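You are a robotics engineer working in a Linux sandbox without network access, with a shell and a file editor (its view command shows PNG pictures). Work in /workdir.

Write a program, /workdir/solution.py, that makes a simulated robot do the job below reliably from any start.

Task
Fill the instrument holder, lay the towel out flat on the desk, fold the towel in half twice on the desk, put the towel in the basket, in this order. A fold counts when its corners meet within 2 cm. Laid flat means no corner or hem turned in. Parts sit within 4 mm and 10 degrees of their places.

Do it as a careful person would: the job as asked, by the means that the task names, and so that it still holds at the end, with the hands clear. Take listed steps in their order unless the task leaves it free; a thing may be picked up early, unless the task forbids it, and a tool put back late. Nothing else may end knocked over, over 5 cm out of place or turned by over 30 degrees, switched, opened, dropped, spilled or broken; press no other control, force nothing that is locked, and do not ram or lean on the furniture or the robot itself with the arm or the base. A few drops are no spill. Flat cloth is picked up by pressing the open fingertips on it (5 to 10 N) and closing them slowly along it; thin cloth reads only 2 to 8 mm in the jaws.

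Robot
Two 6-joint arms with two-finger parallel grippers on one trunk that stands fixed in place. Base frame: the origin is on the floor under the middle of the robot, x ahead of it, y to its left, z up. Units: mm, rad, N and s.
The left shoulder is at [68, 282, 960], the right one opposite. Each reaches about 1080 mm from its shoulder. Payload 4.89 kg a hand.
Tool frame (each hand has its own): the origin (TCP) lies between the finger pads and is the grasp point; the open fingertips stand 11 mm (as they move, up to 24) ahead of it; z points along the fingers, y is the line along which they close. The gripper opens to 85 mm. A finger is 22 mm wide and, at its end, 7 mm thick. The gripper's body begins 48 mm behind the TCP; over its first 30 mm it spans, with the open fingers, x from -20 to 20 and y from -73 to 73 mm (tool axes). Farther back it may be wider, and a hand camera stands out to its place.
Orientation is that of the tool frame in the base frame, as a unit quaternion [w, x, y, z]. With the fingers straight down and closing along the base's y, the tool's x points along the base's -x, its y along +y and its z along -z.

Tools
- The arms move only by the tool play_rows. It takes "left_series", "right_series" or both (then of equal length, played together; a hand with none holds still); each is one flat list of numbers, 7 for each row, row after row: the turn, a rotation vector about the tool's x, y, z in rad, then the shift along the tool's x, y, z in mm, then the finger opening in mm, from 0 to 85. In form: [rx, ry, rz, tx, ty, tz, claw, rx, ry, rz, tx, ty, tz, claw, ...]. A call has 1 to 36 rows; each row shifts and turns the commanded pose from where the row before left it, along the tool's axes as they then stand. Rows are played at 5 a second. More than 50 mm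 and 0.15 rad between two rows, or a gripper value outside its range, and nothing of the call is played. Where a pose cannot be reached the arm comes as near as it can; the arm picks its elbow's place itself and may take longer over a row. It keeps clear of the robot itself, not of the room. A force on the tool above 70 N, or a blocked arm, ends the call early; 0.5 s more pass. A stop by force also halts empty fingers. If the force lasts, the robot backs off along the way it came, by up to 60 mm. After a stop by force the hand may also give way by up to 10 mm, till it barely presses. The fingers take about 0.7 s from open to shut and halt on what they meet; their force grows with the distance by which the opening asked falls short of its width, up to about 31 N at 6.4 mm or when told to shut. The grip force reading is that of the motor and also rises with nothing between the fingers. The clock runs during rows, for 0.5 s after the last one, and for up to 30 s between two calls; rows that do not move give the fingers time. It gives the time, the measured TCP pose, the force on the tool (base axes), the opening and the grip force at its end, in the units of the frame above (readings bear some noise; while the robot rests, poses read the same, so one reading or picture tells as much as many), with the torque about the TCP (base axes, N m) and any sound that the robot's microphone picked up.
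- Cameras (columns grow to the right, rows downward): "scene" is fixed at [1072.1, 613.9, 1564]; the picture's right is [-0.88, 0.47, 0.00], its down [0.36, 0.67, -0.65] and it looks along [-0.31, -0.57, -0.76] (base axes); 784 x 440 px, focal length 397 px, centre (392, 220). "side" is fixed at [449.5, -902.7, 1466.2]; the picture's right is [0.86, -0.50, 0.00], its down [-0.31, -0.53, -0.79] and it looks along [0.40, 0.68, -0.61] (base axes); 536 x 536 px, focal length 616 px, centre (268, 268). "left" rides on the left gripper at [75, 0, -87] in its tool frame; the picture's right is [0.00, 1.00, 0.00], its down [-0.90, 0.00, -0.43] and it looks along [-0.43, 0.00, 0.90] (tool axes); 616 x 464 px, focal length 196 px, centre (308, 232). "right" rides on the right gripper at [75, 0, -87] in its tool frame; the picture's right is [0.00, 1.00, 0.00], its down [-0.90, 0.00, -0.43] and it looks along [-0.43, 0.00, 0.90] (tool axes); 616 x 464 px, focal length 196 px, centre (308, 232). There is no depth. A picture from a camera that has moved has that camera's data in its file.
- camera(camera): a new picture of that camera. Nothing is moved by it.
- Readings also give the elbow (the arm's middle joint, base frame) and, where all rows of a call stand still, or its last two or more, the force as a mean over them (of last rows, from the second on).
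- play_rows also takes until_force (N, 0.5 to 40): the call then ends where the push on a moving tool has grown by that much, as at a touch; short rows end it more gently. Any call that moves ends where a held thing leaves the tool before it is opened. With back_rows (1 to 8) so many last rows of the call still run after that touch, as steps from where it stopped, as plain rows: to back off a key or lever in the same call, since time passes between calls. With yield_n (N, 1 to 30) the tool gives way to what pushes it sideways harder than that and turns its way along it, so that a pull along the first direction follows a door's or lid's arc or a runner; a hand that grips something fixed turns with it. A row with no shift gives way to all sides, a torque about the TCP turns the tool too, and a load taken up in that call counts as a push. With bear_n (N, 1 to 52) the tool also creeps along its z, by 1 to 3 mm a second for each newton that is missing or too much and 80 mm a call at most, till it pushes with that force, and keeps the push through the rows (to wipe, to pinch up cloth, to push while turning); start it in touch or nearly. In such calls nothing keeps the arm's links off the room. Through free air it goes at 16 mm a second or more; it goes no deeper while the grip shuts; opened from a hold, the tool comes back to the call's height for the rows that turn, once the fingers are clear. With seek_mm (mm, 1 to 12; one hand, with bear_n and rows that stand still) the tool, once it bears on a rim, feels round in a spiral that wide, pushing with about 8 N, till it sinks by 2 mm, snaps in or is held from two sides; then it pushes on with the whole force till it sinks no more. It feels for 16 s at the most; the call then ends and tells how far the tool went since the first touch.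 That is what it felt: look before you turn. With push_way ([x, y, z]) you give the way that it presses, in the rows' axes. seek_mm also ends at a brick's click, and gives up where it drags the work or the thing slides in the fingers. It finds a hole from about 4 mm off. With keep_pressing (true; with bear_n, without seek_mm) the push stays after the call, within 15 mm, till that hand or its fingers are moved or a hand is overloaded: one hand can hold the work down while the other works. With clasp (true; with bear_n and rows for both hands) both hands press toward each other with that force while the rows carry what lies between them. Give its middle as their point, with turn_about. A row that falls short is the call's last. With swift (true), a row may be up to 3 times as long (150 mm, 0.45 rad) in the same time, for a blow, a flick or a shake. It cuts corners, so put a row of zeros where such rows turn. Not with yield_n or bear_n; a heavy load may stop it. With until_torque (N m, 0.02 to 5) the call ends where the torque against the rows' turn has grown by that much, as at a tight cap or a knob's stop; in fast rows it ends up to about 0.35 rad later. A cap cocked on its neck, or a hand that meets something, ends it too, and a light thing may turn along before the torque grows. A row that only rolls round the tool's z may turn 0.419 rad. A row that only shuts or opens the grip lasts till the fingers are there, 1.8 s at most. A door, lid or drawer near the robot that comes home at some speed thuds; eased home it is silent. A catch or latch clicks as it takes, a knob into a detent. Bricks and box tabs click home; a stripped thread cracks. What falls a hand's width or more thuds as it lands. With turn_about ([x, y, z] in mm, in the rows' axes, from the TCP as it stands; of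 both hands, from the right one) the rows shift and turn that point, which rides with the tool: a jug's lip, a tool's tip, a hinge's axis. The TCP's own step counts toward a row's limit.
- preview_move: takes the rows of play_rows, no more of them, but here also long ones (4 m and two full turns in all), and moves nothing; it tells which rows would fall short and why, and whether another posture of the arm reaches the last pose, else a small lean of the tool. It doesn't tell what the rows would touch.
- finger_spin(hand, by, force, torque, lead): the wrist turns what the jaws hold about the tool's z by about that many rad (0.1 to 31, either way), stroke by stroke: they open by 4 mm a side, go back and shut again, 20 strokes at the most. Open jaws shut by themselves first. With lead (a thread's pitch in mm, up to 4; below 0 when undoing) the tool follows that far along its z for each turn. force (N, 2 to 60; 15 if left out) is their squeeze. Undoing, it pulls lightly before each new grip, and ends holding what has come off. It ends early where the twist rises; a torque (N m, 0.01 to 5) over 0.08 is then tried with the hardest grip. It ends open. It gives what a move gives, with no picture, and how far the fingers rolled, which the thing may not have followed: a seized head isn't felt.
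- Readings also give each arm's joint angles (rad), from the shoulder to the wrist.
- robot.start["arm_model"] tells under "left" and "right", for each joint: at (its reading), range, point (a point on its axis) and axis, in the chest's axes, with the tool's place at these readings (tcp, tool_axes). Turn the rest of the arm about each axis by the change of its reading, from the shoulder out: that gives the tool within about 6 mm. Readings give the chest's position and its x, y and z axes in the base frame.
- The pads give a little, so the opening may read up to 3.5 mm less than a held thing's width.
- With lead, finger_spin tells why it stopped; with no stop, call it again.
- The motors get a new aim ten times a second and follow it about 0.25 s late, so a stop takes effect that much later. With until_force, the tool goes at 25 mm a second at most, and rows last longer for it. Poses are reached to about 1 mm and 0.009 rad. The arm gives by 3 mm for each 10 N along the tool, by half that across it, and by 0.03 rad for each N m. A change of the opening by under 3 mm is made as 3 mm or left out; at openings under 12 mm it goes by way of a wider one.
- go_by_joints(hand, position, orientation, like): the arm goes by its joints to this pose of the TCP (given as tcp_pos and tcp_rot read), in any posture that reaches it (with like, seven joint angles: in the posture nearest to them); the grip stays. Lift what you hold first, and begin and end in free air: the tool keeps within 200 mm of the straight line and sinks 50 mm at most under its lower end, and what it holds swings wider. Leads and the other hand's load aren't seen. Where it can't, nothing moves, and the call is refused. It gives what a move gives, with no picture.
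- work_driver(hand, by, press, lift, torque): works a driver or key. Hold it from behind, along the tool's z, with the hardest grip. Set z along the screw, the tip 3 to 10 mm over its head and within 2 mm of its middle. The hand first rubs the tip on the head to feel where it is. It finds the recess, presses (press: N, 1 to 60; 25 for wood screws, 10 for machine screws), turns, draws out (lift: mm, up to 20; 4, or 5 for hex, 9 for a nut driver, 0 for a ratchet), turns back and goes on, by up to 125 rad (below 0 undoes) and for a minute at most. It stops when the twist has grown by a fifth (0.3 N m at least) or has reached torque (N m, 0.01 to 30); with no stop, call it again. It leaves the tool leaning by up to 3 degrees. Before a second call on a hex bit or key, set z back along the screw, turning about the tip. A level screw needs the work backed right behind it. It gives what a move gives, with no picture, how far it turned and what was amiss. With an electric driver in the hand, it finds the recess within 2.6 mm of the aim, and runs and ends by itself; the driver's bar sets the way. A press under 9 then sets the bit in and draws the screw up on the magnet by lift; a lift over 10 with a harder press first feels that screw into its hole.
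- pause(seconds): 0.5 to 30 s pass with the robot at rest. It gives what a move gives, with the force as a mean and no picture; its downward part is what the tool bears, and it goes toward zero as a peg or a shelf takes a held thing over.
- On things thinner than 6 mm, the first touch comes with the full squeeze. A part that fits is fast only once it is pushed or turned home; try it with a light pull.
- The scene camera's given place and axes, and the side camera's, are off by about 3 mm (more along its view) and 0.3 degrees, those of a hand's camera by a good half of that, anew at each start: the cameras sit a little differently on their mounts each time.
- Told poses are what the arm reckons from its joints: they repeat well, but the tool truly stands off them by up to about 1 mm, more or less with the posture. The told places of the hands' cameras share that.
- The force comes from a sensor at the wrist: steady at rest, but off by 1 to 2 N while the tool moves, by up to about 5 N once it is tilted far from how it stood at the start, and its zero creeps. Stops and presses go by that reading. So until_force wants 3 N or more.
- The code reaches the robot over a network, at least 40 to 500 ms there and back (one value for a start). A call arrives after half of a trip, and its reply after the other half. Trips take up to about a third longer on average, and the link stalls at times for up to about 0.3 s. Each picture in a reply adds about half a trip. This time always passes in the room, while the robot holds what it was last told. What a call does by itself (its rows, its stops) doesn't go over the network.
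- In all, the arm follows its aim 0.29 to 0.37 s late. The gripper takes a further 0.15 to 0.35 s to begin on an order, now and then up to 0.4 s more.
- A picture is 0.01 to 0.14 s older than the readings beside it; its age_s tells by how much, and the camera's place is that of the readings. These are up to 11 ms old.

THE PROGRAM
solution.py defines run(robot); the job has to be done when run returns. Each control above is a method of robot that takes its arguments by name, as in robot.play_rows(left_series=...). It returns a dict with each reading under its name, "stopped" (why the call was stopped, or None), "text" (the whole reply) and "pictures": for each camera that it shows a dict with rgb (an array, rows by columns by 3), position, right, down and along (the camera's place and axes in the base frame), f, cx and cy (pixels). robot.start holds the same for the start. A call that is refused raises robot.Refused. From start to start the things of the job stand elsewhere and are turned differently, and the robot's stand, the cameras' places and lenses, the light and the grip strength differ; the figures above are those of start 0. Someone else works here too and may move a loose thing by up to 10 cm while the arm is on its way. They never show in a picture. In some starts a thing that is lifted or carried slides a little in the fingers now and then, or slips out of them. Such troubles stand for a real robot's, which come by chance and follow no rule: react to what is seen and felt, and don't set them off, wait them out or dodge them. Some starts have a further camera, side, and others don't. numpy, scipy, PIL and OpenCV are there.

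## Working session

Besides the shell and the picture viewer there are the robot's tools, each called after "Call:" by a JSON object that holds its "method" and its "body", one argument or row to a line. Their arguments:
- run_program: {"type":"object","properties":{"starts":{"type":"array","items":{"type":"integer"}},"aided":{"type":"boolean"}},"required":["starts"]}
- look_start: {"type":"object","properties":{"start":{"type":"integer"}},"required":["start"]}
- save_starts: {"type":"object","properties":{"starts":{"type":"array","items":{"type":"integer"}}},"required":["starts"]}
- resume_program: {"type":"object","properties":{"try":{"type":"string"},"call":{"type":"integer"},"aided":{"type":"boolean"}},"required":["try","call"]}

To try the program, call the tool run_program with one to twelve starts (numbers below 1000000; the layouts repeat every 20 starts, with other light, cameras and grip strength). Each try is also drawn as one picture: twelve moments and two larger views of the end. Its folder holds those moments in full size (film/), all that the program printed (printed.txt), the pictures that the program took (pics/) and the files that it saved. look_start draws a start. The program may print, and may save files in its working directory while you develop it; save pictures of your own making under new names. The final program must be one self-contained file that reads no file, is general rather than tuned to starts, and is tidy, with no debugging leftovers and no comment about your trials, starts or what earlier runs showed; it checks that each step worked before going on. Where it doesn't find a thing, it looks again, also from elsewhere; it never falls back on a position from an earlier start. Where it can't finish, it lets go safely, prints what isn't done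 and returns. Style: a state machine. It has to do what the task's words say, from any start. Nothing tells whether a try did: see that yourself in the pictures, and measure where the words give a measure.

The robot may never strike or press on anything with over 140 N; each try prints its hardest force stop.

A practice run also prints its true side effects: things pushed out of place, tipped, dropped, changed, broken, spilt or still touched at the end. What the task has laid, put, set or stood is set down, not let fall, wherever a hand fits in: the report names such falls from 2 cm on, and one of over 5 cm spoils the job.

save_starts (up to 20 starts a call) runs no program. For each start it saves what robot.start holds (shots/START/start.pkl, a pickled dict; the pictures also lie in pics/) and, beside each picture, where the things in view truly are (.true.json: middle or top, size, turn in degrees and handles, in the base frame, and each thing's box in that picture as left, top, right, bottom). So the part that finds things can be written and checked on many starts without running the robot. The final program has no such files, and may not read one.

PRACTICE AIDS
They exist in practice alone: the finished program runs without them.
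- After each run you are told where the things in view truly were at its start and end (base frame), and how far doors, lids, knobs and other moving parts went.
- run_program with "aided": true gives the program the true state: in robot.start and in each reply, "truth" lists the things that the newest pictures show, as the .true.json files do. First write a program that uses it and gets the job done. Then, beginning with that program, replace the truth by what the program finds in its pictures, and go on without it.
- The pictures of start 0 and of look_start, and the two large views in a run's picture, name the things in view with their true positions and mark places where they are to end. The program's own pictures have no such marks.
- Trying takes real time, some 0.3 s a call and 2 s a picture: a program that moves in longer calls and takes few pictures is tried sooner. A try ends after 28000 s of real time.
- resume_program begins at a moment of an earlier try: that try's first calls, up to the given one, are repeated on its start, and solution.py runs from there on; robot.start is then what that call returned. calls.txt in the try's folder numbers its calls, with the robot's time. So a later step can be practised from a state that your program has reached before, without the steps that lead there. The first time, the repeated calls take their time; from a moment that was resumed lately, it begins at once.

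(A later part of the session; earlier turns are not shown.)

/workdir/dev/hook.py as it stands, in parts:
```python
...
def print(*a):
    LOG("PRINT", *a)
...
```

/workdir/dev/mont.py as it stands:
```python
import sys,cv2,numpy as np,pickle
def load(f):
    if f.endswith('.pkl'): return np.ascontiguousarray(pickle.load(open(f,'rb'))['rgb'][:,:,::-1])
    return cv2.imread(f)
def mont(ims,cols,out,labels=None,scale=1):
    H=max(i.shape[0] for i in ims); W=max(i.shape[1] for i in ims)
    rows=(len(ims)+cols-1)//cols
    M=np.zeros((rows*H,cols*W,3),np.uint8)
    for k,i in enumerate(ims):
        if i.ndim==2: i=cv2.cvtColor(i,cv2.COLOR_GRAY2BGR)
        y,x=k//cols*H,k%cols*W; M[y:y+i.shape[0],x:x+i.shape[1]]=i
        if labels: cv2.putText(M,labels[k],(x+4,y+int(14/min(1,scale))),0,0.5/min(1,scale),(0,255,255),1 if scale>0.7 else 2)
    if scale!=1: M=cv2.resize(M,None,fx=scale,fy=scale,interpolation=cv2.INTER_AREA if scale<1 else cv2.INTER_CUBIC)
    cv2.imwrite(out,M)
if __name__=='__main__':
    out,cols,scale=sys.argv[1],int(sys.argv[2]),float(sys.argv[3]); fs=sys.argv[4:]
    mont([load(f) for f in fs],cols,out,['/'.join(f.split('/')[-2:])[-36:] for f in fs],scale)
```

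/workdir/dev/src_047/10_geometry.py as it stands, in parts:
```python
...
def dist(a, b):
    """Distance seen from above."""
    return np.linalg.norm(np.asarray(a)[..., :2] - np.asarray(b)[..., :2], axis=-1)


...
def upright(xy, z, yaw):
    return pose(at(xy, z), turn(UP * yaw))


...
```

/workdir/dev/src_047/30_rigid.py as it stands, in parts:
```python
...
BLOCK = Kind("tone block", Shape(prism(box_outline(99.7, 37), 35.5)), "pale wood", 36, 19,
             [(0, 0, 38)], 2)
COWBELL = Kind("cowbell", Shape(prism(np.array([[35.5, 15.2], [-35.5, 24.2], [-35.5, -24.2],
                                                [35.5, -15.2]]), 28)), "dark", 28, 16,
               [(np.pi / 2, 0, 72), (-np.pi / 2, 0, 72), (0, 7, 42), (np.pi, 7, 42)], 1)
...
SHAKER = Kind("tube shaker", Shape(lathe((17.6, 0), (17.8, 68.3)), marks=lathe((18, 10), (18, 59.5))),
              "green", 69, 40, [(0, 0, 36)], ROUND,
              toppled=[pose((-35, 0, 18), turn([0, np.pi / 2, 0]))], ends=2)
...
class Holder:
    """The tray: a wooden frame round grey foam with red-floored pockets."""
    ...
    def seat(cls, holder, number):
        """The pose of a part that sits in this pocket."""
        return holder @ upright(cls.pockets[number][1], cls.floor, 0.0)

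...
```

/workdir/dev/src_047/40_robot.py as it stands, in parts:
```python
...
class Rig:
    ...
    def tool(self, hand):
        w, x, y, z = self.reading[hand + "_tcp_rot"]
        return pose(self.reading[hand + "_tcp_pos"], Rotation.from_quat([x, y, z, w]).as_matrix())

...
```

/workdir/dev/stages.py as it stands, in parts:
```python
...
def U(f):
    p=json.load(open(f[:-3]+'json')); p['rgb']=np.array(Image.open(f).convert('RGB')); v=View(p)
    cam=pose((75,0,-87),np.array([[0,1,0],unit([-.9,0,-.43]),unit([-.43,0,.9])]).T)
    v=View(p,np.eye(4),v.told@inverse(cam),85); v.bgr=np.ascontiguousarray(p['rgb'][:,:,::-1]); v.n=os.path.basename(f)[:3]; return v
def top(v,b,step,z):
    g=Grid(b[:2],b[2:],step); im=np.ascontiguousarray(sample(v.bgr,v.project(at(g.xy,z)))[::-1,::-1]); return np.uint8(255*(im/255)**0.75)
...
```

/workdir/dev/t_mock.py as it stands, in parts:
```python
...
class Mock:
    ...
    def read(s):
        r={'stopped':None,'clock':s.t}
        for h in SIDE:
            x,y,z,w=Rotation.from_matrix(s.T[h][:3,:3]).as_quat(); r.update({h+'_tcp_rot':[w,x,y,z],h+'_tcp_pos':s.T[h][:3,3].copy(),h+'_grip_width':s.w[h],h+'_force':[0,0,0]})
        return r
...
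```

Call:
{"method": "run_program", "body": {
  "starts": [272,273,274,275,276,277,278,279,281,283,289,290]
}}

```text
start 272: the program ran to its end; ended at 815 s after 335 calls; force stops 0; side effects: none; picture: runs/047_start272/film.png
truly, at the start (base frame, mm): instrument holder middle [928.0, 211.0, 751.0], turned -161.0 degrees; tone block middle [815.0, 419.0, 758.0], turned 124.0 degrees; cowbell middle [686.0, 256.0, 755.0], turned -62.0 degrees; pitch pipe middle [826.0, 12.0, 752.0], turned 127.0 degrees; hand bell middle [652.0, 76.0, 786.0], turned 99.0 degrees; tube shaker middle [722.0, 95.0, 775.0], turned -33.0 degrees; tube shaker middle [715.0, 364.0, 775.0], turned 52.0 degrees; towel middle [783.0, -151.0, 764.0], its own corners [[841.0, -160.0, 743.0], [883.0, -58.0, 751.0], [772.0, -64.0, 749.0], [661.0, -269.0, 743.0]], 23% lying open; desk top [940.0, -100.0, 740.0], turned -90.0 degrees; basket top [790.0, -470.0, 744.0], turned -90.0 degrees; basket middle [790.0, -470.0, 760.0], turned -90.0 degrees
truly, at the end (base frame, mm): instrument holder middle [928.0, 211.0, 751.0], turned -162.0 degrees; tone block middle [984.0, 164.0, 764.0], turned -162.0 degrees; cowbell middle [961.0, 285.0, 761.0], turned -162.0 degrees; pitch pipe middle [855.0, 249.0, 758.0], turned 145.0 degrees; hand bell middle [952.0, 216.0, 792.0], turned 103.0 degrees; tube shaker middle [886.0, 128.0, 781.0], turned -29.0 degrees; tube shaker middle [867.0, 186.0, 781.0], turned 4.0 degrees; towel middle [798.0, -469.0, 756.0], its own corners [[680.0, -413.0, 747.0], [685.0, -408.0, 768.0], [683.0, -407.0, 760.0], [684.0, -407.0, 753.0]], 26% lying open; desk top [940.0, -100.0, 740.0], turned -90.0 degrees; basket top [790.0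, -470.0, 744.0], turned -90.0 degrees; basket middle [790.0, -470.0, 760.0], turned -90.0 degrees
Done: the holder is filled and the folded towel lies in the basket.

start 273: the program ran to its end; ended at 868 s after 325 calls; force stops 0; side effects: none; picture: runs/047_start273/film.png
truly, at the start (base frame, mm): instrument holder middle [935.0, 297.0, 751.0], turned -12.0 degrees; tone block middle [642.0, 364.0, 758.0], turned -99.0 degrees; cowbell middle [892.0, 109.0, 755.0], turned 155.0 degrees; pitch pipe middle [747.0, 280.0, 752.0], turned 66.0 degrees; hand bell middle [741.0, 440.0, 786.0], turned 135.0 degrees; tube shaker middle [693.0, 191.0, 775.0], turned -44.0 degrees; tube shaker middle [706.0, -38.0, 775.0], turned -178.0 degrees; towel middle [766.0, -142.0, 764.0], its own corners [[816.0, -175.0, 743.0], [898.0, -100.0, 744.0], [800.0, -63.0, 755.0], [581.0, -183.0, 747.0]], 22% lying open; desk top [940.0, -100.0, 740.0], turned -90.0 degrees; basket top [790.0, -470.0, 744.0], turned -90.0 degrees; basket middle [790.0, -470.0, 760.0], turned -90.0 degrees
truly, at the end (base frame, mm): instrument holder middle [935.0, 297.0, 751.0], turned -12.0 degrees; tone block middle [908.0, 367.0, 764.0], turned 168.0 degrees; cowbell middle [869.0, 251.0, 761.0], turned -13.0 degrees; pitch pipe middle [976.0, 229.0, 758.0], turned 69.0 degrees; hand bell middle [911.0, 306.0, 792.0], turned 123.0 degrees; tube shaker middle [1013.0, 348.0, 781.0], turned -26.0 degrees; tube shaker middle [1000.0, 288.0, 781.0], turned -115.0 degrees; towel middle [795.0, -468.0, 757.0], its own corners [[683.0, -405.0, 765.0], [677.0, -411.0, 749.0], [684.0, -407.0, 753.0], [682.0, -402.0, 760.0]], 26% lying open; desk top [940.0, -100.0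, 740.0], turned -90.0 degrees; basket top [790.0, -470.0, 744.0], turned -90.0 degrees; basket middle [790.0, -470.0, 760.0], turned -90.0 degrees
Done: the holder is filled and the folded towel lies in the basket.

start 274: the program ran to its end; ended at 678 s after 294 calls; force stops 0; side effects: none; picture: runs/047_start274/film.png
truly, at the start (base frame, mm): instrument holder middle [940.0, 255.0, 751.0], turned -85.0 degrees; tone block middle [664.0, 294.0, 758.0], turned -86.0 degrees; cowbell middle [805.0, 5.0, 755.0], turned 178.0 degrees; pitch pipe middle [703.0, 30.0, 752.0], turned 142.0 degrees; hand bell middle [773.0, 280.0, 786.0], turned -144.0 degrees; tube shaker middle [743.0, 142.0, 775.0], turned -130.0 degrees; tube shaker middle [660.0, 424.0, 775.0], turned -89.0 degrees; towel middle [789.0, -160.0, 763.0], its own corners [[851.0, -167.0, 743.0], [888.0, -63.0, 752.0], [783.0, -71.0, 747.0], [634.0, -275.0, 747.0]], 24% lying open; desk top [940.0, -100.0, 740.0], turned -90.0 degrees; basket top [790.0, -470.0, 744.0], turned -90.0 degrees; basket middle [790.0, -470.0, 760.0], turned -90.0 degrees
truly, at the end (base frame, mm): instrument holder middle [940.0, 255.0, 751.0], turned -85.0 degrees; tone block middle [997.0, 301.0, 764.0], turned 95.0 degrees; cowbell middle [874.0, 303.0, 761.0], turned -85.0 degrees; pitch pipe middle [886.0, 193.0, 758.0], turned 145.0 degrees; hand bell middle [940.0, 280.0, 792.0], turned -138.0 degrees; tube shaker middle [1012.0, 194.0, 781.0], turned -141.0 degrees; tube shaker middle [949.0, 189.0, 781.0], turned -114.0 degrees; towel middle [796.0, -469.0, 756.0], its own corners [[684.0, -404.0, 753.0], [684.0, -401.0, 763.0], [685.0, -406.0, 768.0], [679.0, -410.0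, 747.0]], 26% lying open; desk top [940.0, -100.0, 740.0], turned -90.0 degrees; basket top [790.0, -470.0, 744.0], turned -90.0 degrees; basket middle [790.0, -470.0, 760.0], turned -90.0 degrees
pick part: the tube shaker is not where it was
Done: the holder is filled and the folded towel lies in the basket.

start 275: the program ran to its end; ended at 765 s after 353 calls; force stops 0; side effects: none; picture: runs/047_start275/film.png
truly, at the start (base frame, mm): instrument holder middle [945.0, 222.0, 751.0], turned -88.0 degrees; tone block middle [733.0, 404.0, 758.0], turned 82.0 degrees; cowbell middle [773.0, 303.0, 755.0], turned -174.0 degrees; pitch pipe middle [782.0, 9.0, 752.0], turned 102.0 degrees; hand bell middle [742.0, 153.0, 786.0], turned -92.0 degrees; tube shaker middle [766.0, 83.0, 775.0], turned -121.0 degrees; tube shaker middle [653.0, 108.0, 775.0], turned 164.0 degrees; towel middle [777.0, -148.0, 764.0], its own corners [[834.0, -150.0, 743.0], [857.0, -42.0, 747.0], [759.0, -58.0, 747.0], [650.0, -288.0, 752.0]], 23% lying open; desk top [940.0, -100.0, 740.0], turned -90.0 degrees; basket top [790.0, -470.0, 744.0], turned -90.0 degrees; basket middle [790.0, -470.0, 760.0], turned -90.0 degrees
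truly, at the end (base frame, mm): instrument holder middle [945.0, 222.0, 751.0], turned -88.0 degrees; tone block middle [1007.0, 265.0, 764.0], turned 92.0 degrees; cowbell middle [884.0, 274.0, 761.0], turned -88.0 degrees; pitch pipe middle [889.0, 164.0, 758.0], turned 121.0 degrees; hand bell middle [948.0, 248.0, 792.0], turned -75.0 degrees; tube shaker middle [1013.0, 159.0, 781.0], turned -119.0 degrees; tube shaker middle [953.0, 157.0, 781.0], turned 167.0 degrees; towel middle [792.0, -468.0, 757.0], its own corners [[679.0, -404.0, 766.0], [679.0, -409.0, 747.0], [679.0, -403.0, 752.0], [679.0, -400.0, 758.0]], 26% lying open; desk top [940.0, -100.0, 740.0], turned -90.0 degrees; basket top [790.0, -470.0, 744.0], turned -90.0 degrees; basket middle [790.0, -470.0, 760.0], turned -90.0 degrees
check flat: the towel does not lie flat
Done: the holder is filled and the folded towel lies in the basket.

start 276: the program ran to its end; ended at 840 s after 354 calls; force stops 0; side effects: none; picture: runs/047_start276/film.png
truly, at the start (base frame, mm): instrument holder middle [915.0, 157.0, 751.0], turned -71.0 degrees; tone block middle [702.0, 301.0, 758.0], turned 101.0 degrees; cowbell middle [646.0, 163.0, 755.0], turned 109.0 degrees; pitch pipe middle [693.0, -8.0, 752.0], turned -96.0 degrees; hand bell middle [740.0, 113.0, 786.0], turned -73.0 degrees; tube shaker middle [721.0, 188.0, 775.0], turned 117.0 degrees; tube shaker middle [641.0, 69.0, 775.0], turned -55.0 degrees; towel middle [822.0, -154.0, 763.0], its own corners [[882.0, -155.0, 743.0], [904.0, -48.0, 747.0], [806.0, -62.0, 747.0], [685.0, -286.0, 772.0]], 24% lying open; desk top [940.0, -100.0, 740.0], turned -90.0 degrees; basket top [790.0, -470.0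, 744.0], turned -90.0 degrees; basket middle [790.0, -470.0, 760.0], turned -90.0 degrees
truly, at the end (base frame, mm): instrument holder middle [915.0, 157.0, 751.0], turned -71.0 degrees; tone block middle [961.0, 215.0, 764.0], turned -71.0 degrees; cowbell middle [842.0, 191.0, 761.0], turned -72.0 degrees; pitch pipe middle [876.0, 86.0, 758.0], turned -76.0 degrees; hand bell middle [910.0, 183.0, 792.0], turned -70.0 degrees; tube shaker middle [999.0, 116.0, 781.0], turned 121.0 degrees; tube shaker middle [939.0, 96.0, 781.0], turned -52.0 degrees; towel middle [791.0, -465.0, 756.0], its own corners [[676.0, -409.0, 747.0], [676.0, -405.0, 767.0], [677.0, -400.0, 761.0], [677.0, -403.0, 752.0]], 26% lying open; desk top [940.0, -100.0, 740.0], turned -90.0 degrees; basket top [790.0, -470.0, 744.0], turned -90.0 degrees; basket middle [790.0, -470.0, 760.0], turned -90.0 degrees
pick part: the fingers met something on the way to the cowbell
check flat: the towel does not lie flat
Done: the holder is filled and the folded towel lies in the basket.

start 277: the program ran to its end; ended at 541 s after 264 calls; force stops 0; side effects: none; picture: runs/047_start277/film.png
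truly, at the start (base frame, mm): instrument holder middle [934.0, 212.0, 751.0], turned -95.0 degrees; tone block middle [684.0, 358.0, 758.0], turned -89.0 degrees; cowbell middle [765.0, 309.0, 755.0], turned -82.0 degrees; pitch pipe middle [724.0, 196.0, 752.0], turned -172.0 degrees; hand bell middle [770.0, 104.0, 786.0], turned -29.0 degrees; tube shaker middle [666.0, -24.0, 775.0], turned -15.0 degrees; tube shaker middle [876.0, 467.0, 775.0], turned 59.0 degrees; towel middle [765.0, -145.0, 764.0], its own corners [[827.0, -146.0, 743.0], [850.0, -37.0, 749.0], [748.0, -56.0, 747.0], [628.0, -278.0, 746.0]], 24% lying open; desk top [940.0, -100.0, 740.0], turned -90.0 degrees; basket top [790.0, -470.0, 744.0], turned -90.0 degrees; basket middle [790.0, -470.0, 760.0], turned -90.0 degrees
truly, at the end (base frame, mm): instrument holder middle [934.0, 212.0, 751.0], turned -95.0 degrees; tone block middle [998.0, 247.0, 764.0], turned -95.0 degrees; cowbell middle [879.0, 272.0, 761.0], turned -95.0 degrees; pitch pipe middle [870.0, 161.0, 758.0], turned -161.0 degrees; hand bell middle [938.0, 236.0, 792.0], turned -14.0 degrees; tube shaker middle [931.0, 146.0, 781.0], turned 10.0 degrees; tube shaker middle [993.0, 141.0, 781.0], turned 39.0 degrees; towel middle [793.0, -469.0, 756.0], its own corners [[675.0, -412.0, 747.0], [682.0, -404.0, 768.0], [681.0, -403.0, 759.0], [684.0, -403.0, 753.0]], 26% lying open; desk top [940.0, -100.0, 740.0], turned -90.0 degrees; basket top [790.0, -470.0, 744.0], turned -90.0 degrees; basket middle [790.0, -470.0, 760.0], turned -90.0 degrees
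Done: the holder is filled and the folded towel lies in the basket.

start 278: the program ran to its end; ended at 755 s after 313 calls; force stops 0; side effects: none; picture: runs/047_start278/film.png
truly, at the start (base frame, mm): instrument holder middle [918.0, 165.0, 751.0], turned 116.0 degrees; tone block middle [630.0, 240.0, 758.0], turned -89.0 degrees; cowbell middle [798.0, 430.0, 755.0], turned 74.0 degrees; pitch pipe middle [733.0, 233.0, 752.0], turned -86.0 degrees; hand bell middle [681.0, -37.0, 786.0], turned -85.0 degrees; tube shaker middle [735.0, 141.0, 775.0], turned 47.0 degrees; tube shaker middle [644.0, 98.0, 775.0], turned 3.0 degrees; towel middle [754.0, -145.0, 763.0], its own corners [[814.0, -148.0, 743.0], [850.0, -42.0, 754.0], [743.0, -59.0, 750.0], [623.0, -267.0, 743.0]], 22% lying open; desk top [940.0, -100.0, 740.0], turned -90.0 degrees; basket top [790.0, -470.0, 744.0], turned -90.0 degrees; basket middle [790.0, -470.0, 760.0], turned -90.0 degrees
truly, at the end (base frame, mm): instrument holder middle [918.0, 165.0, 751.0], turned 116.0 degrees; tone block middle [879.0, 103.0, 764.0], turned -65.0 degrees; cowbell middle [993.0, 141.0, 761.0], turned 116.0 degrees; pitch pipe middle [944.0, 240.0, 758.0], turned -47.0 degrees; hand bell middle [926.0, 141.0, 792.0], turned -59.0 degrees; tube shaker middle [830.0, 195.0, 781.0], turned 58.0 degrees; tube shaker middle [885.0, 221.0, 781.0], turned 17.0 degrees; towel middle [794.0, -465.0, 756.0], its own corners [[679.0, -406.0, 765.0], [677.0, -410.0, 747.0], [678.0, -404.0, 752.0], [677.0, -403.0, 760.0]], 26% lying open; desk top [940.0, -100.0, 740.0], turned -90.0 degrees; basket top [790.0, -470.0, 744.0], turned -90.0 degrees; basket middle [790.0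, -470.0, 760.0], turned -90.0 degrees
Done: the holder is filled and the folded towel lies in the basket.

start 279: the program ran to its end; ended at 780 s after 328 calls; force stops 0; side effects: none; picture: runs/047_start279/film.png
truly, at the start (base frame, mm): instrument holder middle [876.0, 218.0, 751.0], turned 87.0 degrees; tone block middle [701.0, 352.0, 758.0], turned 69.0 degrees; cowbell middle [729.0, -16.0, 755.0], turned 8.0 degrees; pitch pipe middle [676.0, 214.0, 752.0], turned -144.0 degrees; hand bell middle [710.0, 64.0, 786.0], turned 49.0 degrees; tube shaker middle [885.0, 440.0, 775.0], turned 63.0 degrees; tube shaker middle [896.0, 15.0, 775.0], turned 68.0 degrees; towel middle [831.0, -136.0, 763.0], its own corners [[889.0, -140.0, 743.0], [921.0, -31.0, 755.0], [811.0, -44.0, 746.0], [702.0, -276.0, 751.0]], 24% lying open; desk top [940.0, -100.0, 740.0], turned -90.0 degrees; basket top [790.0, -470.0, 744.0], turned -90.0 degrees; basket middle [790.0, -470.0, 760.0], turned -90.0 degrees
truly, at the end (base frame, mm): instrument holder middle [876.0, 218.0, 751.0], turned 87.0 degrees; tone block middle [812.0, 182.0, 764.0], turned -93.0 degrees; cowbell middle [932.0, 161.0, 761.0], turned 87.0 degrees; pitch pipe middle [936.0, 272.0, 758.0], turned -147.0 degrees; hand bell middle [871.0, 193.0, 792.0], turned 61.0 degrees; tube shaker middle [875.0, 284.0, 781.0], turned 45.0 degrees; tube shaker middle [813.0, 288.0, 781.0], turned 80.0 degrees; towel middle [796.0, -464.0, 756.0], its own corners [[678.0, -406.0, 747.0], [685.0, -405.0, 772.0], [683.0, -401.0, 761.0], [684.0, -398.0, 751.0]], 26% lying open; desk top [940.0, -100.0, 740.0], turned -90.0 degrees; basket top [790.0, -470.0, 744.0], turned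 -90.0 degrees; basket middle [790.0, -470.0, 760.0], turned -90.0 degrees
check flat: the towel does not lie flat
Done: the holder is filled and the folded towel lies in the basket.

start 281: the program ran to its end; ended at 1200 s after 496 calls; force stops 0; side effects: none; picture: runs/047_start281/film.png
truly, at the start (base frame, mm): instrument holder middle [903.0, 259.0, 751.0], turned -82.0 degrees; tone block middle [662.0, 372.0, 758.0], turned -89.0 degrees; cowbell middle [740.0, 400.0, 755.0], turned 86.0 degrees; pitch pipe middle [710.0, 158.0, 752.0], turned -119.0 degrees; hand bell middle [786.0, -9.0, 786.0], turned 29.0 degrees; tube shaker middle [749.0, 314.0, 775.0], turned 97.0 degrees; tube shaker middle [624.0, 52.0, 775.0], turned -138.0 degrees; towel middle [778.0, -102.0, 763.0], its own corners [[838.0, -114.0, 743.0], [882.0, -15.0, 754.0], [761.0, -6.0, 762.0], [628.0, -220.0, 751.0]], 23% lying open; desk top [940.0, -100.0, 740.0], turned -90.0 degrees; basket top [790.0, -470.0, 744.0], turned -90.0 degrees; basket middle [790.0, -470.0, 760.0], turned -90.0 degrees
truly, at the end (base frame, mm): instrument holder middle [903.0, 259.0, 751.0], turned -82.0 degrees; tone block middle [960.0, 308.0, 764.0], turned 98.0 degrees; cowbell middle [838.0, 304.0, 761.0], turned -82.0 degrees; pitch pipe middle [852.0, 195.0, 758.0], turned -109.0 degrees; hand bell middle [903.0, 284.0, 792.0], turned 37.0 degrees; tube shaker middle [977.0, 202.0, 781.0], turned 79.0 degrees; tube shaker middle [916.0, 195.0, 781.0], turned -131.0 degrees; towel middle [795.0, -465.0, 757.0], its own corners [[675.0, -411.0, 747.0], [681.0, -405.0, 773.0], [680.0, -402.0, 760.0], [679.0, -407.0, 753.0]], 26% lying open; desk top [940.0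, -100.0, 740.0], turned -90.0 degrees; basket top [790.0, -470.0, 744.0], turned -90.0 degrees; basket middle [790.0, -470.0, 760.0], turned -90.0 degrees
pick part: the fingers met something on the way to the tube shaker
check flat: the towel does not lie flat
Done: the holder is filled and the folded towel lies in the basket.

start 283: the program ran to its end; ended at 594 s after 247 calls; force stops 0; side effects: none; picture: runs/047_start283/film.png
truly, at the start (base frame, mm): instrument holder middle [925.0, 287.0, 751.0], turned -86.0 degrees; tone block middle [659.0, 267.0, 758.0], turned -108.0 degrees; cowbell middle [753.0, 386.0, 755.0], turned 134.0 degrees; pitch pipe middle [862.0, 100.0, 752.0], turned 142.0 degrees; hand bell middle [643.0, -83.0, 786.0], turned 28.0 degrees; tube shaker middle [661.0, 166.0, 775.0], turned 170.0 degrees; tube shaker middle [649.0, 78.0, 775.0], turned -165.0 degrees; towel middle [803.0, -157.0, 762.0], its own corners [[861.0, -175.0, 743.0], [916.0, -76.0, 749.0], [807.0, -72.0, 748.0], [652.0, -268.0, 755.0]], 23% lying open; desk top [940.0, -100.0, 740.0], turned -90.0 degrees; basket top [790.0, -470.0, 744.0], turned -90.0 degrees; basket middle [790.0, -470.0, 760.0], turned -90.0 degrees
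truly, at the end (base frame, mm): instrument holder middle [925.0, 287.0, 751.0], turned -86.0 degrees; tone block middle [984.0, 332.0, 764.0], turned -86.0 degrees; cowbell middle [861.0, 338.0, 761.0], turned -87.0 degrees; pitch pipe middle [870.0, 228.0, 758.0], turned 145.0 degrees; hand bell middle [925.0, 313.0, 792.0], turned 62.0 degrees; tube shaker middle [994.0, 226.0, 781.0], turned 174.0 degrees; tube shaker middle [933.0, 222.0, 781.0], turned -161.0 degrees; towel middle [794.0, -471.0, 756.0], its own corners [[675.0, -417.0, 747.0], [680.0, -412.0, 768.0], [678.0, -404.0, 758.0], [677.0, -413.0, 753.0]], 27% lying open; desk top [940.0, -100.0, 740.0], turned -90.0 degrees; basket top [790.0, -470.0, 744.0], turned -90.0 degrees; basket middle [790.0, -470.0, 760.0], turned -90.0 degrees
Done: the holder is filled and the folded towel lies in the basket.

start 289: the program ran to its end; ended at 659 s after 307 calls; force stops 0; side effects: none; picture: runs/047_start289/film.png
truly, at the start (base frame, mm): instrument holder middle [893.0, 348.0, 751.0], turned -87.0 degrees; tone block middle [674.0, 417.0, 758.0], turned -163.0 degrees; cowbell middle [738.0, 329.0, 755.0], turned -95.0 degrees; pitch pipe middle [656.0, 127.0, 752.0], turned -58.0 degrees; hand bell middle [763.0, 134.0, 786.0], turned -127.0 degrees; tube shaker middle [681.0, -30.0, 775.0], turned -99.0 degrees; tube shaker middle [934.0, 51.0, 775.0], turned 54.0 degrees; towel middle [867.0, -138.0, 764.0], its own corners [[922.0, -160.0, 743.0], [985.0, -65.0, 754.0], [875.0, -47.0, 747.0], [715.0, -222.0, 779.0]], 23% lying open; desk top [940.0, -100.0, 740.0], turned -90.0 degrees; basket top [790.0, -470.0, 744.0], turned -90.0 degrees; basket middle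 [790.0, -470.0, 760.0], turned -90.0 degrees
truly, at the end (base frame, mm): instrument holder middle [893.0, 348.0, 751.0], turned -87.0 degrees; tone block middle [952.0, 390.0, 764.0], turned -87.0 degrees; cowbell middle [831.0, 399.0, 761.0], turned -87.0 degrees; pitch pipe middle [837.0, 288.0, 758.0], turned -41.0 degrees; hand bell middle [894.0, 373.0, 792.0], turned -109.0 degrees; tube shaker middle [901.0, 282.0, 781.0], turned -66.0 degrees; tube shaker middle [963.0, 286.0, 781.0], turned 73.0 degrees; towel middle [793.0, -472.0, 756.0], its own corners [[681.0, -405.0, 751.0], [679.0, -403.0, 761.0], [680.0, -412.0, 766.0], [678.0, -410.0, 747.0]], 26% lying open; desk top [940.0, -100.0, 740.0], turned -90.0 degrees; basket top [790.0, -470.0, 744.0], turned -90.0 degrees; basket middle [790.0, -470.0, 760.0], turned -90.0 degrees
place part: a move ended early: stopped in row 6 (left hand): the held thing left the tool; the commanded pose is now the measured one
Done: the holder is filled and the folded towel lies in the basket.

start 290: the program ran to its end; ended at 668 s after 296 calls; force stops 0; side effects: none; picture: runs/047_start290/film.png
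truly, at the start (base frame, mm): instrument holder middle [919.0, 296.0, 751.0], turned 0.0 degrees; tone block middle [654.0, 326.0, 758.0], turned -88.0 degrees; cowbell middle [746.0, 462.0, 755.0], turned -171.0 degrees; pitch pipe middle [747.0, 148.0, 752.0], turned -108.0 degrees; hand bell middle [874.0, 78.0, 786.0], turned 58.0 degrees; tube shaker middle [671.0, 184.0, 775.0], turned 18.0 degrees; tube shaker middle [644.0, 83.0, 775.0], turned -31.0 degrees; towel middle [855.0, -108.0, 764.0], its own corners [[917.0, -99.0, 743.0], [919.0, 10.0, 746.0], [822.0, -23.0, 745.0], [752.0, -265.0, 747.0]], 24% lying open; desk top [940.0, -50.0, 740.0], turned -90.0 degrees; basket top [790.0, -420.0, 744.0], turned -90.0 degrees; basket middle [790.0, -420.0, 760.0], turned -90.0 degrees
truly, at the end (base frame, mm): instrument holder middle [919.0, 296.0, 751.0], turned 0.0 degrees; tone block middle [879.0, 358.0, 764.0], turned 179.0 degrees; cowbell middle [863.0, 238.0, 761.0], turned 0.0 degrees; pitch pipe middle [974.0, 238.0, 758.0], turned -97.0 degrees; hand bell middle [894.0, 300.0, 792.0], turned 73.0 degrees; tube shaker middle [985.0, 362.0, 781.0], turned 151.0 degrees; tube shaker middle [984.0, 300.0, 781.0], turned 30.0 degrees; towel middle [796.0, -420.0, 756.0], its own corners [[679.0, -365.0, 747.0], [680.0, -358.0, 768.0], [682.0, -355.0, 758.0], [681.0, -358.0, 752.0]], 26% lying open; desk top [940.0, -50.0, 740.0], turned -90.0 degrees; basket top [790.0, -420.0, 744.0], turned -90.0 degrees; basket middle [790.0, -420.0, 760.0], turned -90.0 degrees
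place part: a move ended early: stopped in row 7 (left hand): the held thing left the tool; the commanded pose is now the measured one
place part: a move ended early: stopped in row 19 (left hand): the held thing left the tool; the commanded pose is now the measured one
Done: the holder is filled and the folded towel lies in the basket.
```

```bash
cd /workdir/dev; python3 - <<'E'
exec(open('/workdir/dev/lib.py').read())
D={272:((928,211,-162),[(984,164),(961,285),(855,249),(952,216),(886,128),(867,186)],[(680,-413),(685,-408),(683,-407),(684,-407)]),
273:((935,297,-12),[(908,367),(869,251),(976,229),(911,306),(1013,348),(1000,288)],[(683,-405),(677,-411),(684,-407),(682,-402)]),
274:((940,255,-85),[(997,301),(874,303),(886,193),(940,280),(1012,194),(949,189)],[(684,-404),(684,-401),(685,-406),(679,-410)]),
275:((945,222,-88),[(1007,265),(884,274),(889,164),(948,248),(1013,159),(953,157)],[(679,-404),(679,-409),(679,-403),(679,-400)]),
276:((915,157,-71),[(961,215),(842,191),(876,86),(910,183),(999,116),(939,96)],[(676,-409),(676,-405),(677,-400),(677,-403)]),
277:((934,212,-95),[(998,247),(879,272),(870,161),(938,236),(931,146),(993,141)],[(675,-412),(682,-404),(681,-403),(684,-403)]),
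278:((918,165,116),[(879,103),(993,141),(944,240),(926,141),(830,195),(885,221)],[(679,-406),(677,-410),(678,-404),(677,-403)]),
279:((876,218,87),[(812,182),(932,161),(936,272),(871,193),(875,284),(813,288)],[(678,-406),(685,-405),(683,-401),(684,-398)]),
281:((903,259,-82),[(960,308),(838,304),(852,195),(903,284),(977,202),(916,195)],[(675,-411),(681,-405),(680,-402),(679,-407)]),
283:((925,287,-86),[(984,332),(861,338),(870,228),(925,313),(994,226),(933,222)],[(675,-417),(680,-412),(678,-404),(677,-413)]),
289:((893,348,-87),[(952,390),(831,399),(837,288),(894,373),(901,282),(963,286)],[(681,-405),(679,-403),(680,-412),(678,-410)]),
290:((919,296,0),[(879,358),(863,238),(974,238),(894,300),(985,362),(984,300)],[(679,-365),(680,-358),(682,-355),(681,-358)])}
for s,(h,ps,cs) in D.items():
    H=upright(h[:2],740,np.radians(h[2])); S=np.array([Holder.seat(H,n)[:2,3] for n in range(6)])
    print(s,'parts %.1f'%max(dist(S,p).min() for p in ps),'corners %.0f'%max(dist(a,b) for a in cs for b in cs))
E
python3 stages.py ../runs/047_start*
```

```text
272 parts 2.4 corners 7
273 parts 1.7 corners 10
274 parts 3.0 corners 10
275 parts 2.1 corners 9
276 parts 2.7 corners 9
277 parts 1.9 corners 13
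278 parts 1.8 corners 7
279 parts 1.6 corners 10
281 parts 1.9 corners 10
283 parts 2.3 corners 13
289 parts 2.0 corners 9
290 parts 2.3 corners 10
272 295x463 229x302 151x232 150x234 missing [1. 2. 4. 1.] stray 10 min x 596
273 298x464 229x304 151x234 150x235 missing [0. 1. 3. 1.] stray 8 min x 592
274 300x468 230x307 152x235 153x236 missing [1. 1. 5. 1.] stray 9 min x 593
275 297x466 230x306 153x236 152x237 missing [2. 1. 6. 1.] stray 11 min x 595
276 299x467 229x306 152x237 152x236 missing [1. 2. 4. 0.] stray 9 min x 588
277 299x465 230x304 152x235 152x234 missing [1. 2. 2. 3.] stray 12 min x 599
278 298x465 230x305 151x234 151x235 missing [1. 1. 3. 2.] stray 11 min x 593
279 299x467 230x305 152x234 153x233 missing [0. 2. 1. 1.] stray 9 min x 590
281 296x463 228x301 152x233 150x233 missing [1. 3. 3. 1.] stray 10 min x 596
283 297x460 231x301 155x233 152x235 missing [0. 5. 1. 2.] stray 11 min x 613
289 302x469 231x304 153x233 152x234 missing [2. 2. 3. 2.] stray 12 min x 589
290 299x463 230x303 153x238 152x236 missing [1. 3. 0. 1.] stray 10 min x 615
```

View /workdir/v/a.png

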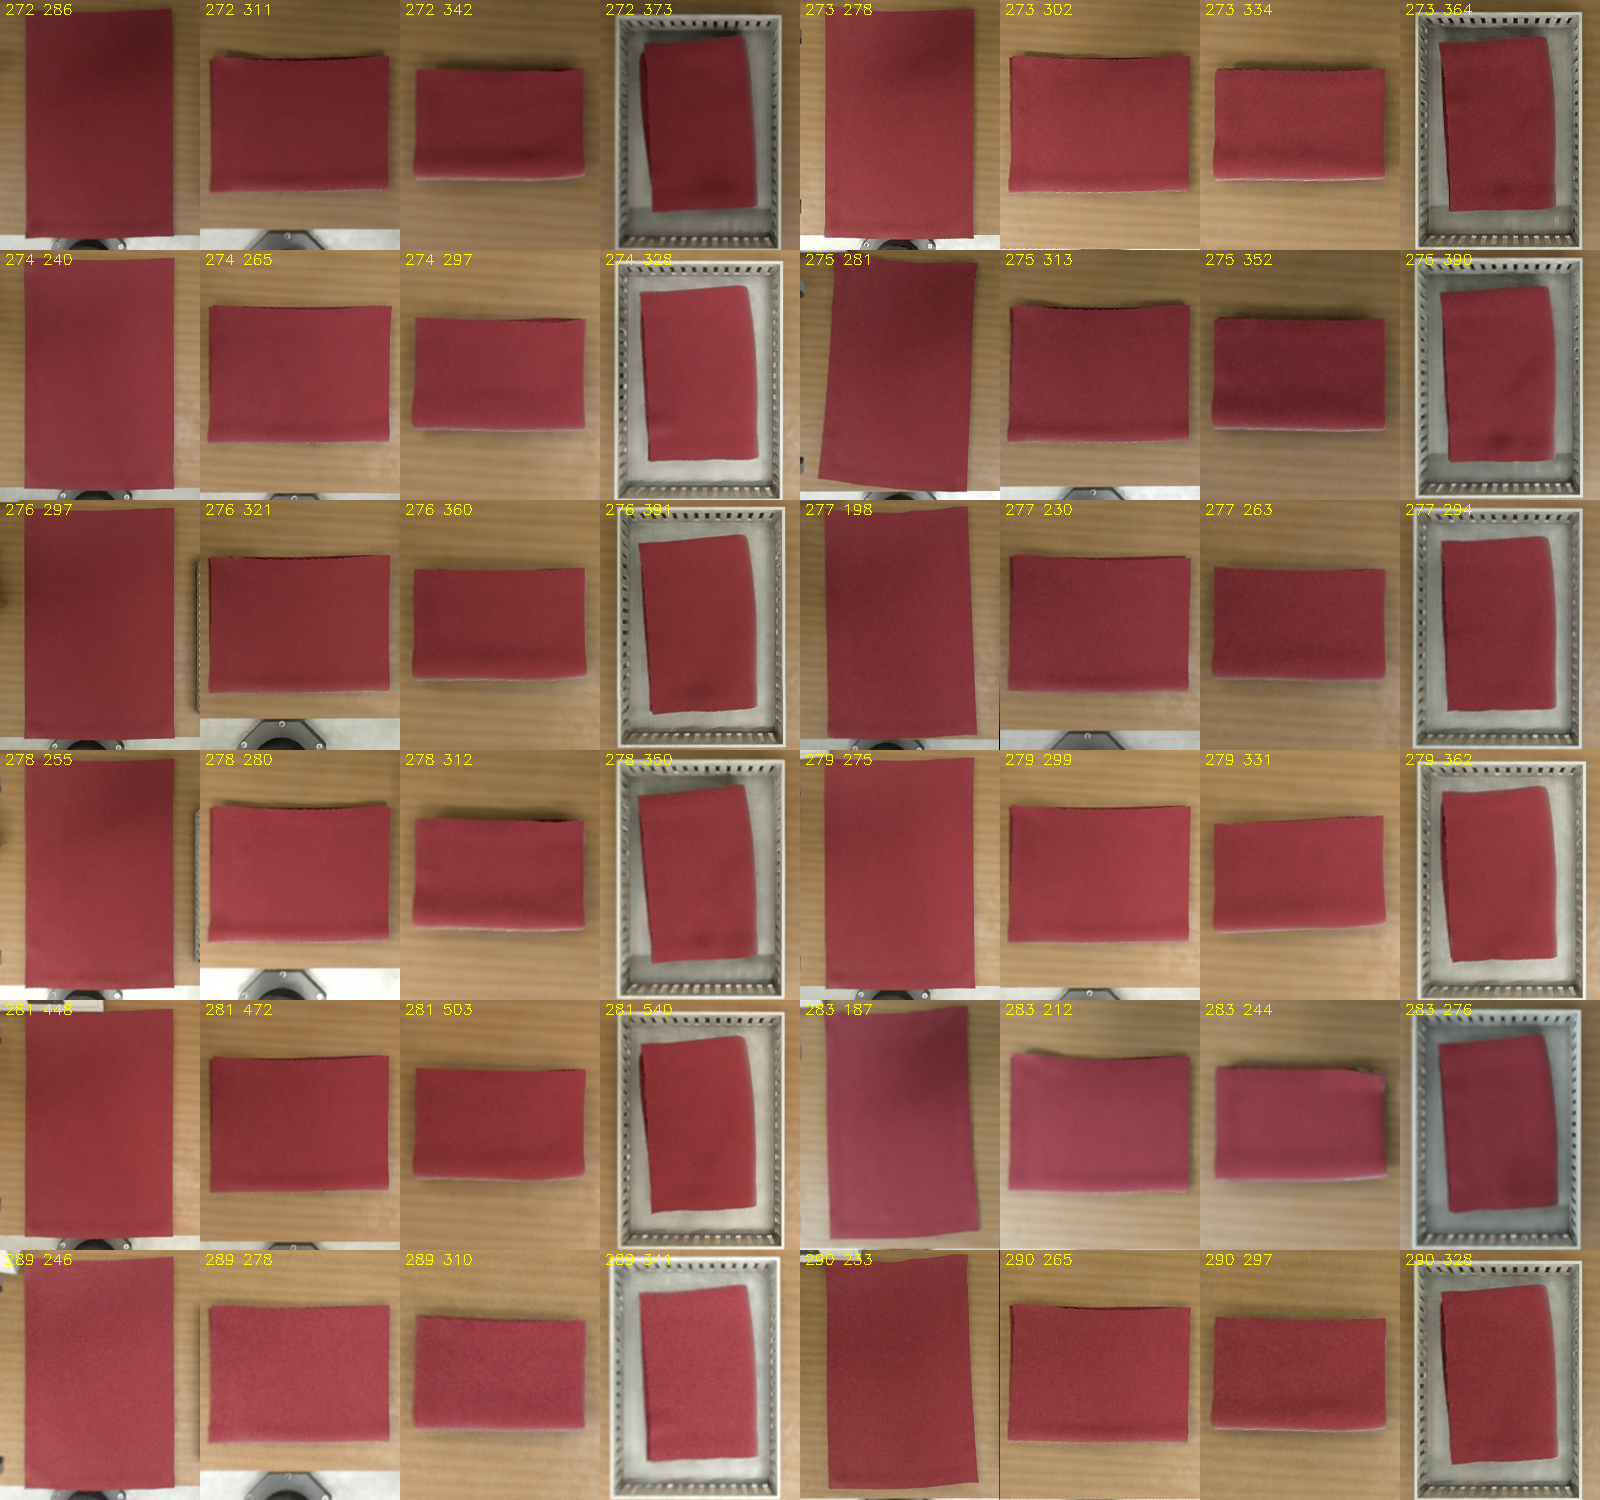

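```bash
cd /workdir/dev; cat > met.py <<'E'
__name__='x'; exec(open('/workdir/dev/stages.py').read())
num=lambda f:int(os.path.basename(f).split('_')[0])
ims=[];lab=[]
for d,kind in (('047_start276',COWBELL),('047_start281',SHAKER),('046_start263',BLOCK)):
    fs=sorted((f for f in glob.glob('/workdir/runs/'+d+'/pics/*left.png') if num(f)),key=num)
    z=[json.load(open(f[:-3]+'json'))['position'][2] for f in fs]
    i=next(i for i in range(7,len(fs)) if z[i]>1070)
    a=U(fs[i-1]); c=a.tool[:2,3]; b=min((U(f) for f in fs[i:i+3]),key=lambda v:dist(v.position,c)); f=min((U(f) for f in fs[:3]),key=lambda v:dist(v.position,c))
    for v,t in ((f,'survey'),(a,'before'),(b,'after')):
        im=top(v,(c[0]-130,c[1]-130,c[0]+130,c[1]+130),.7,740+kind.shape.height); cv2.drawMarker(im,(186,186),(255,0,255)); ims.append(im[:370,:370]); lab.append(d[-3:]+' '+t)
mont(ims,3,'/workdir/v/a.png',lab)
E
python3 met.py
```

```text
(no output)
```

View /workdir/v/a.png

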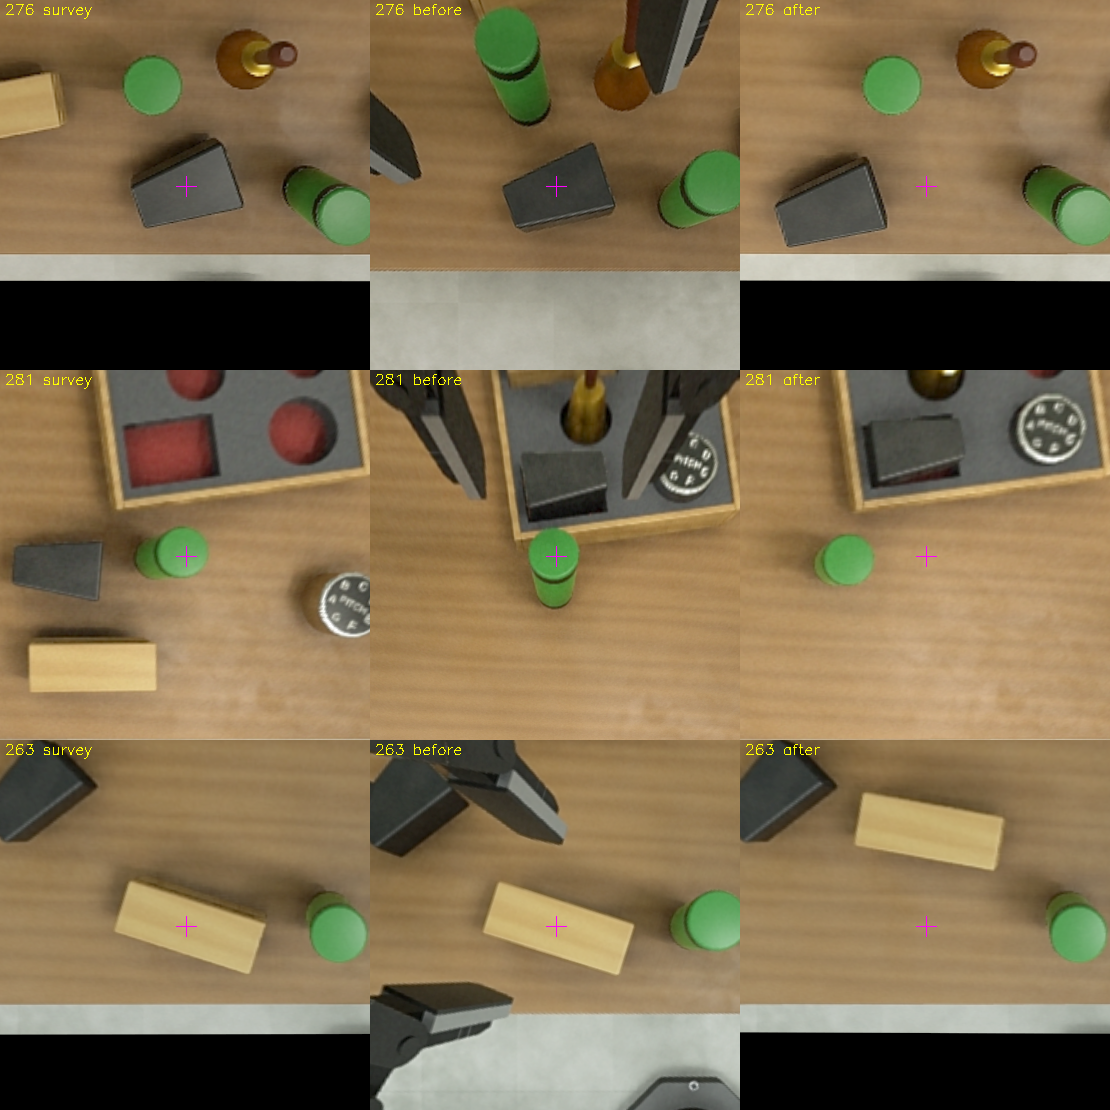

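View /workdir/runs/047_start290/film.png

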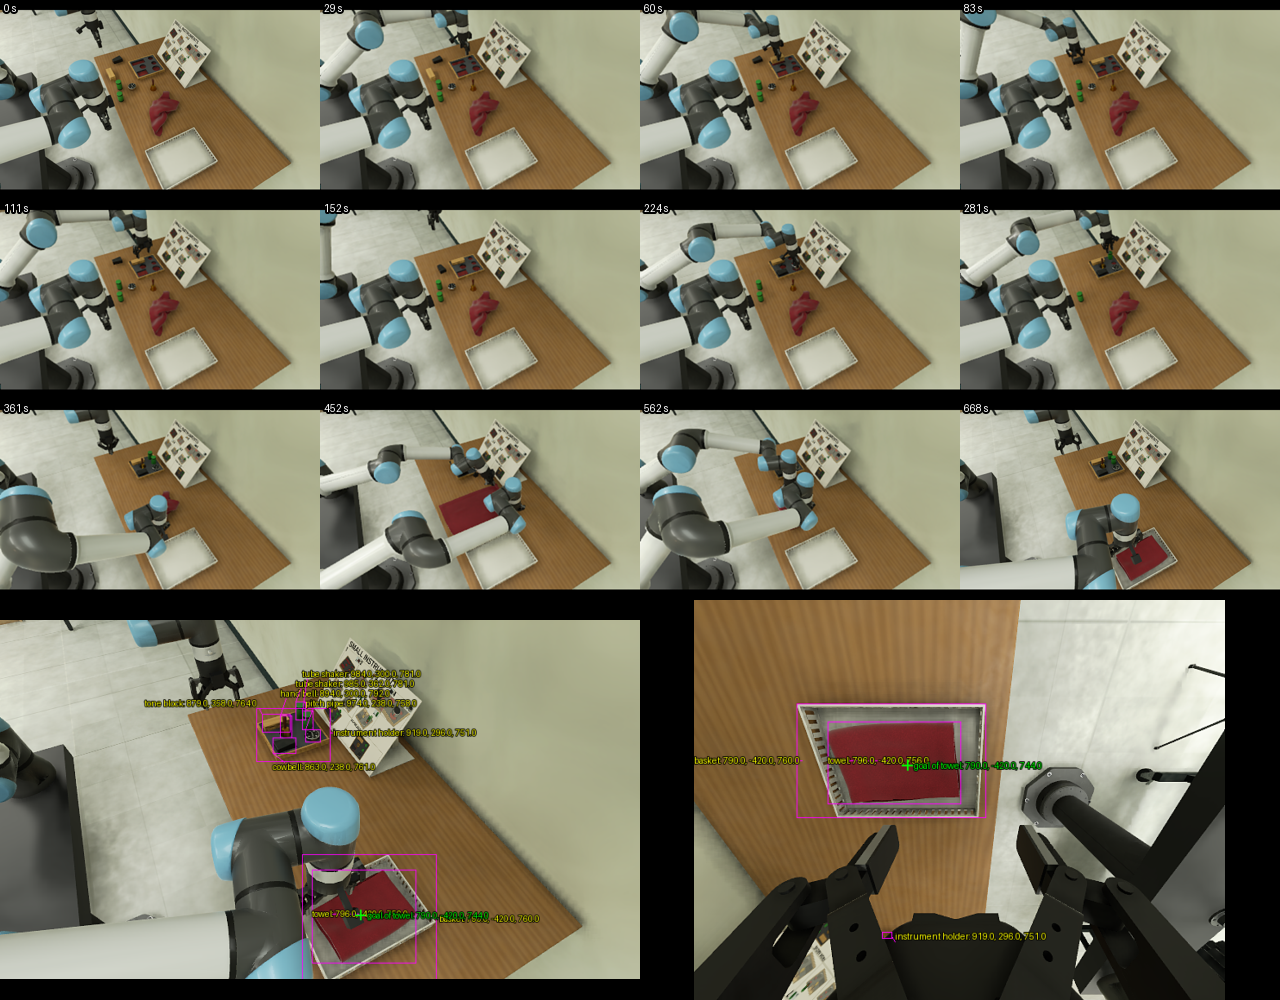

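```bash
cd /workdir; cmp solution.py dev/solution_047.py && echo same; wc solution.py; ls; grep -n -i -E "truth|open\(|imwrite|\.save|pickle|debug|start [0-9]|TODO" solution.py | head -20
```

```text
same
 1925 12073 99068 solution.py
dev
pics
runs
shots
solution.py
src
start0
v
```

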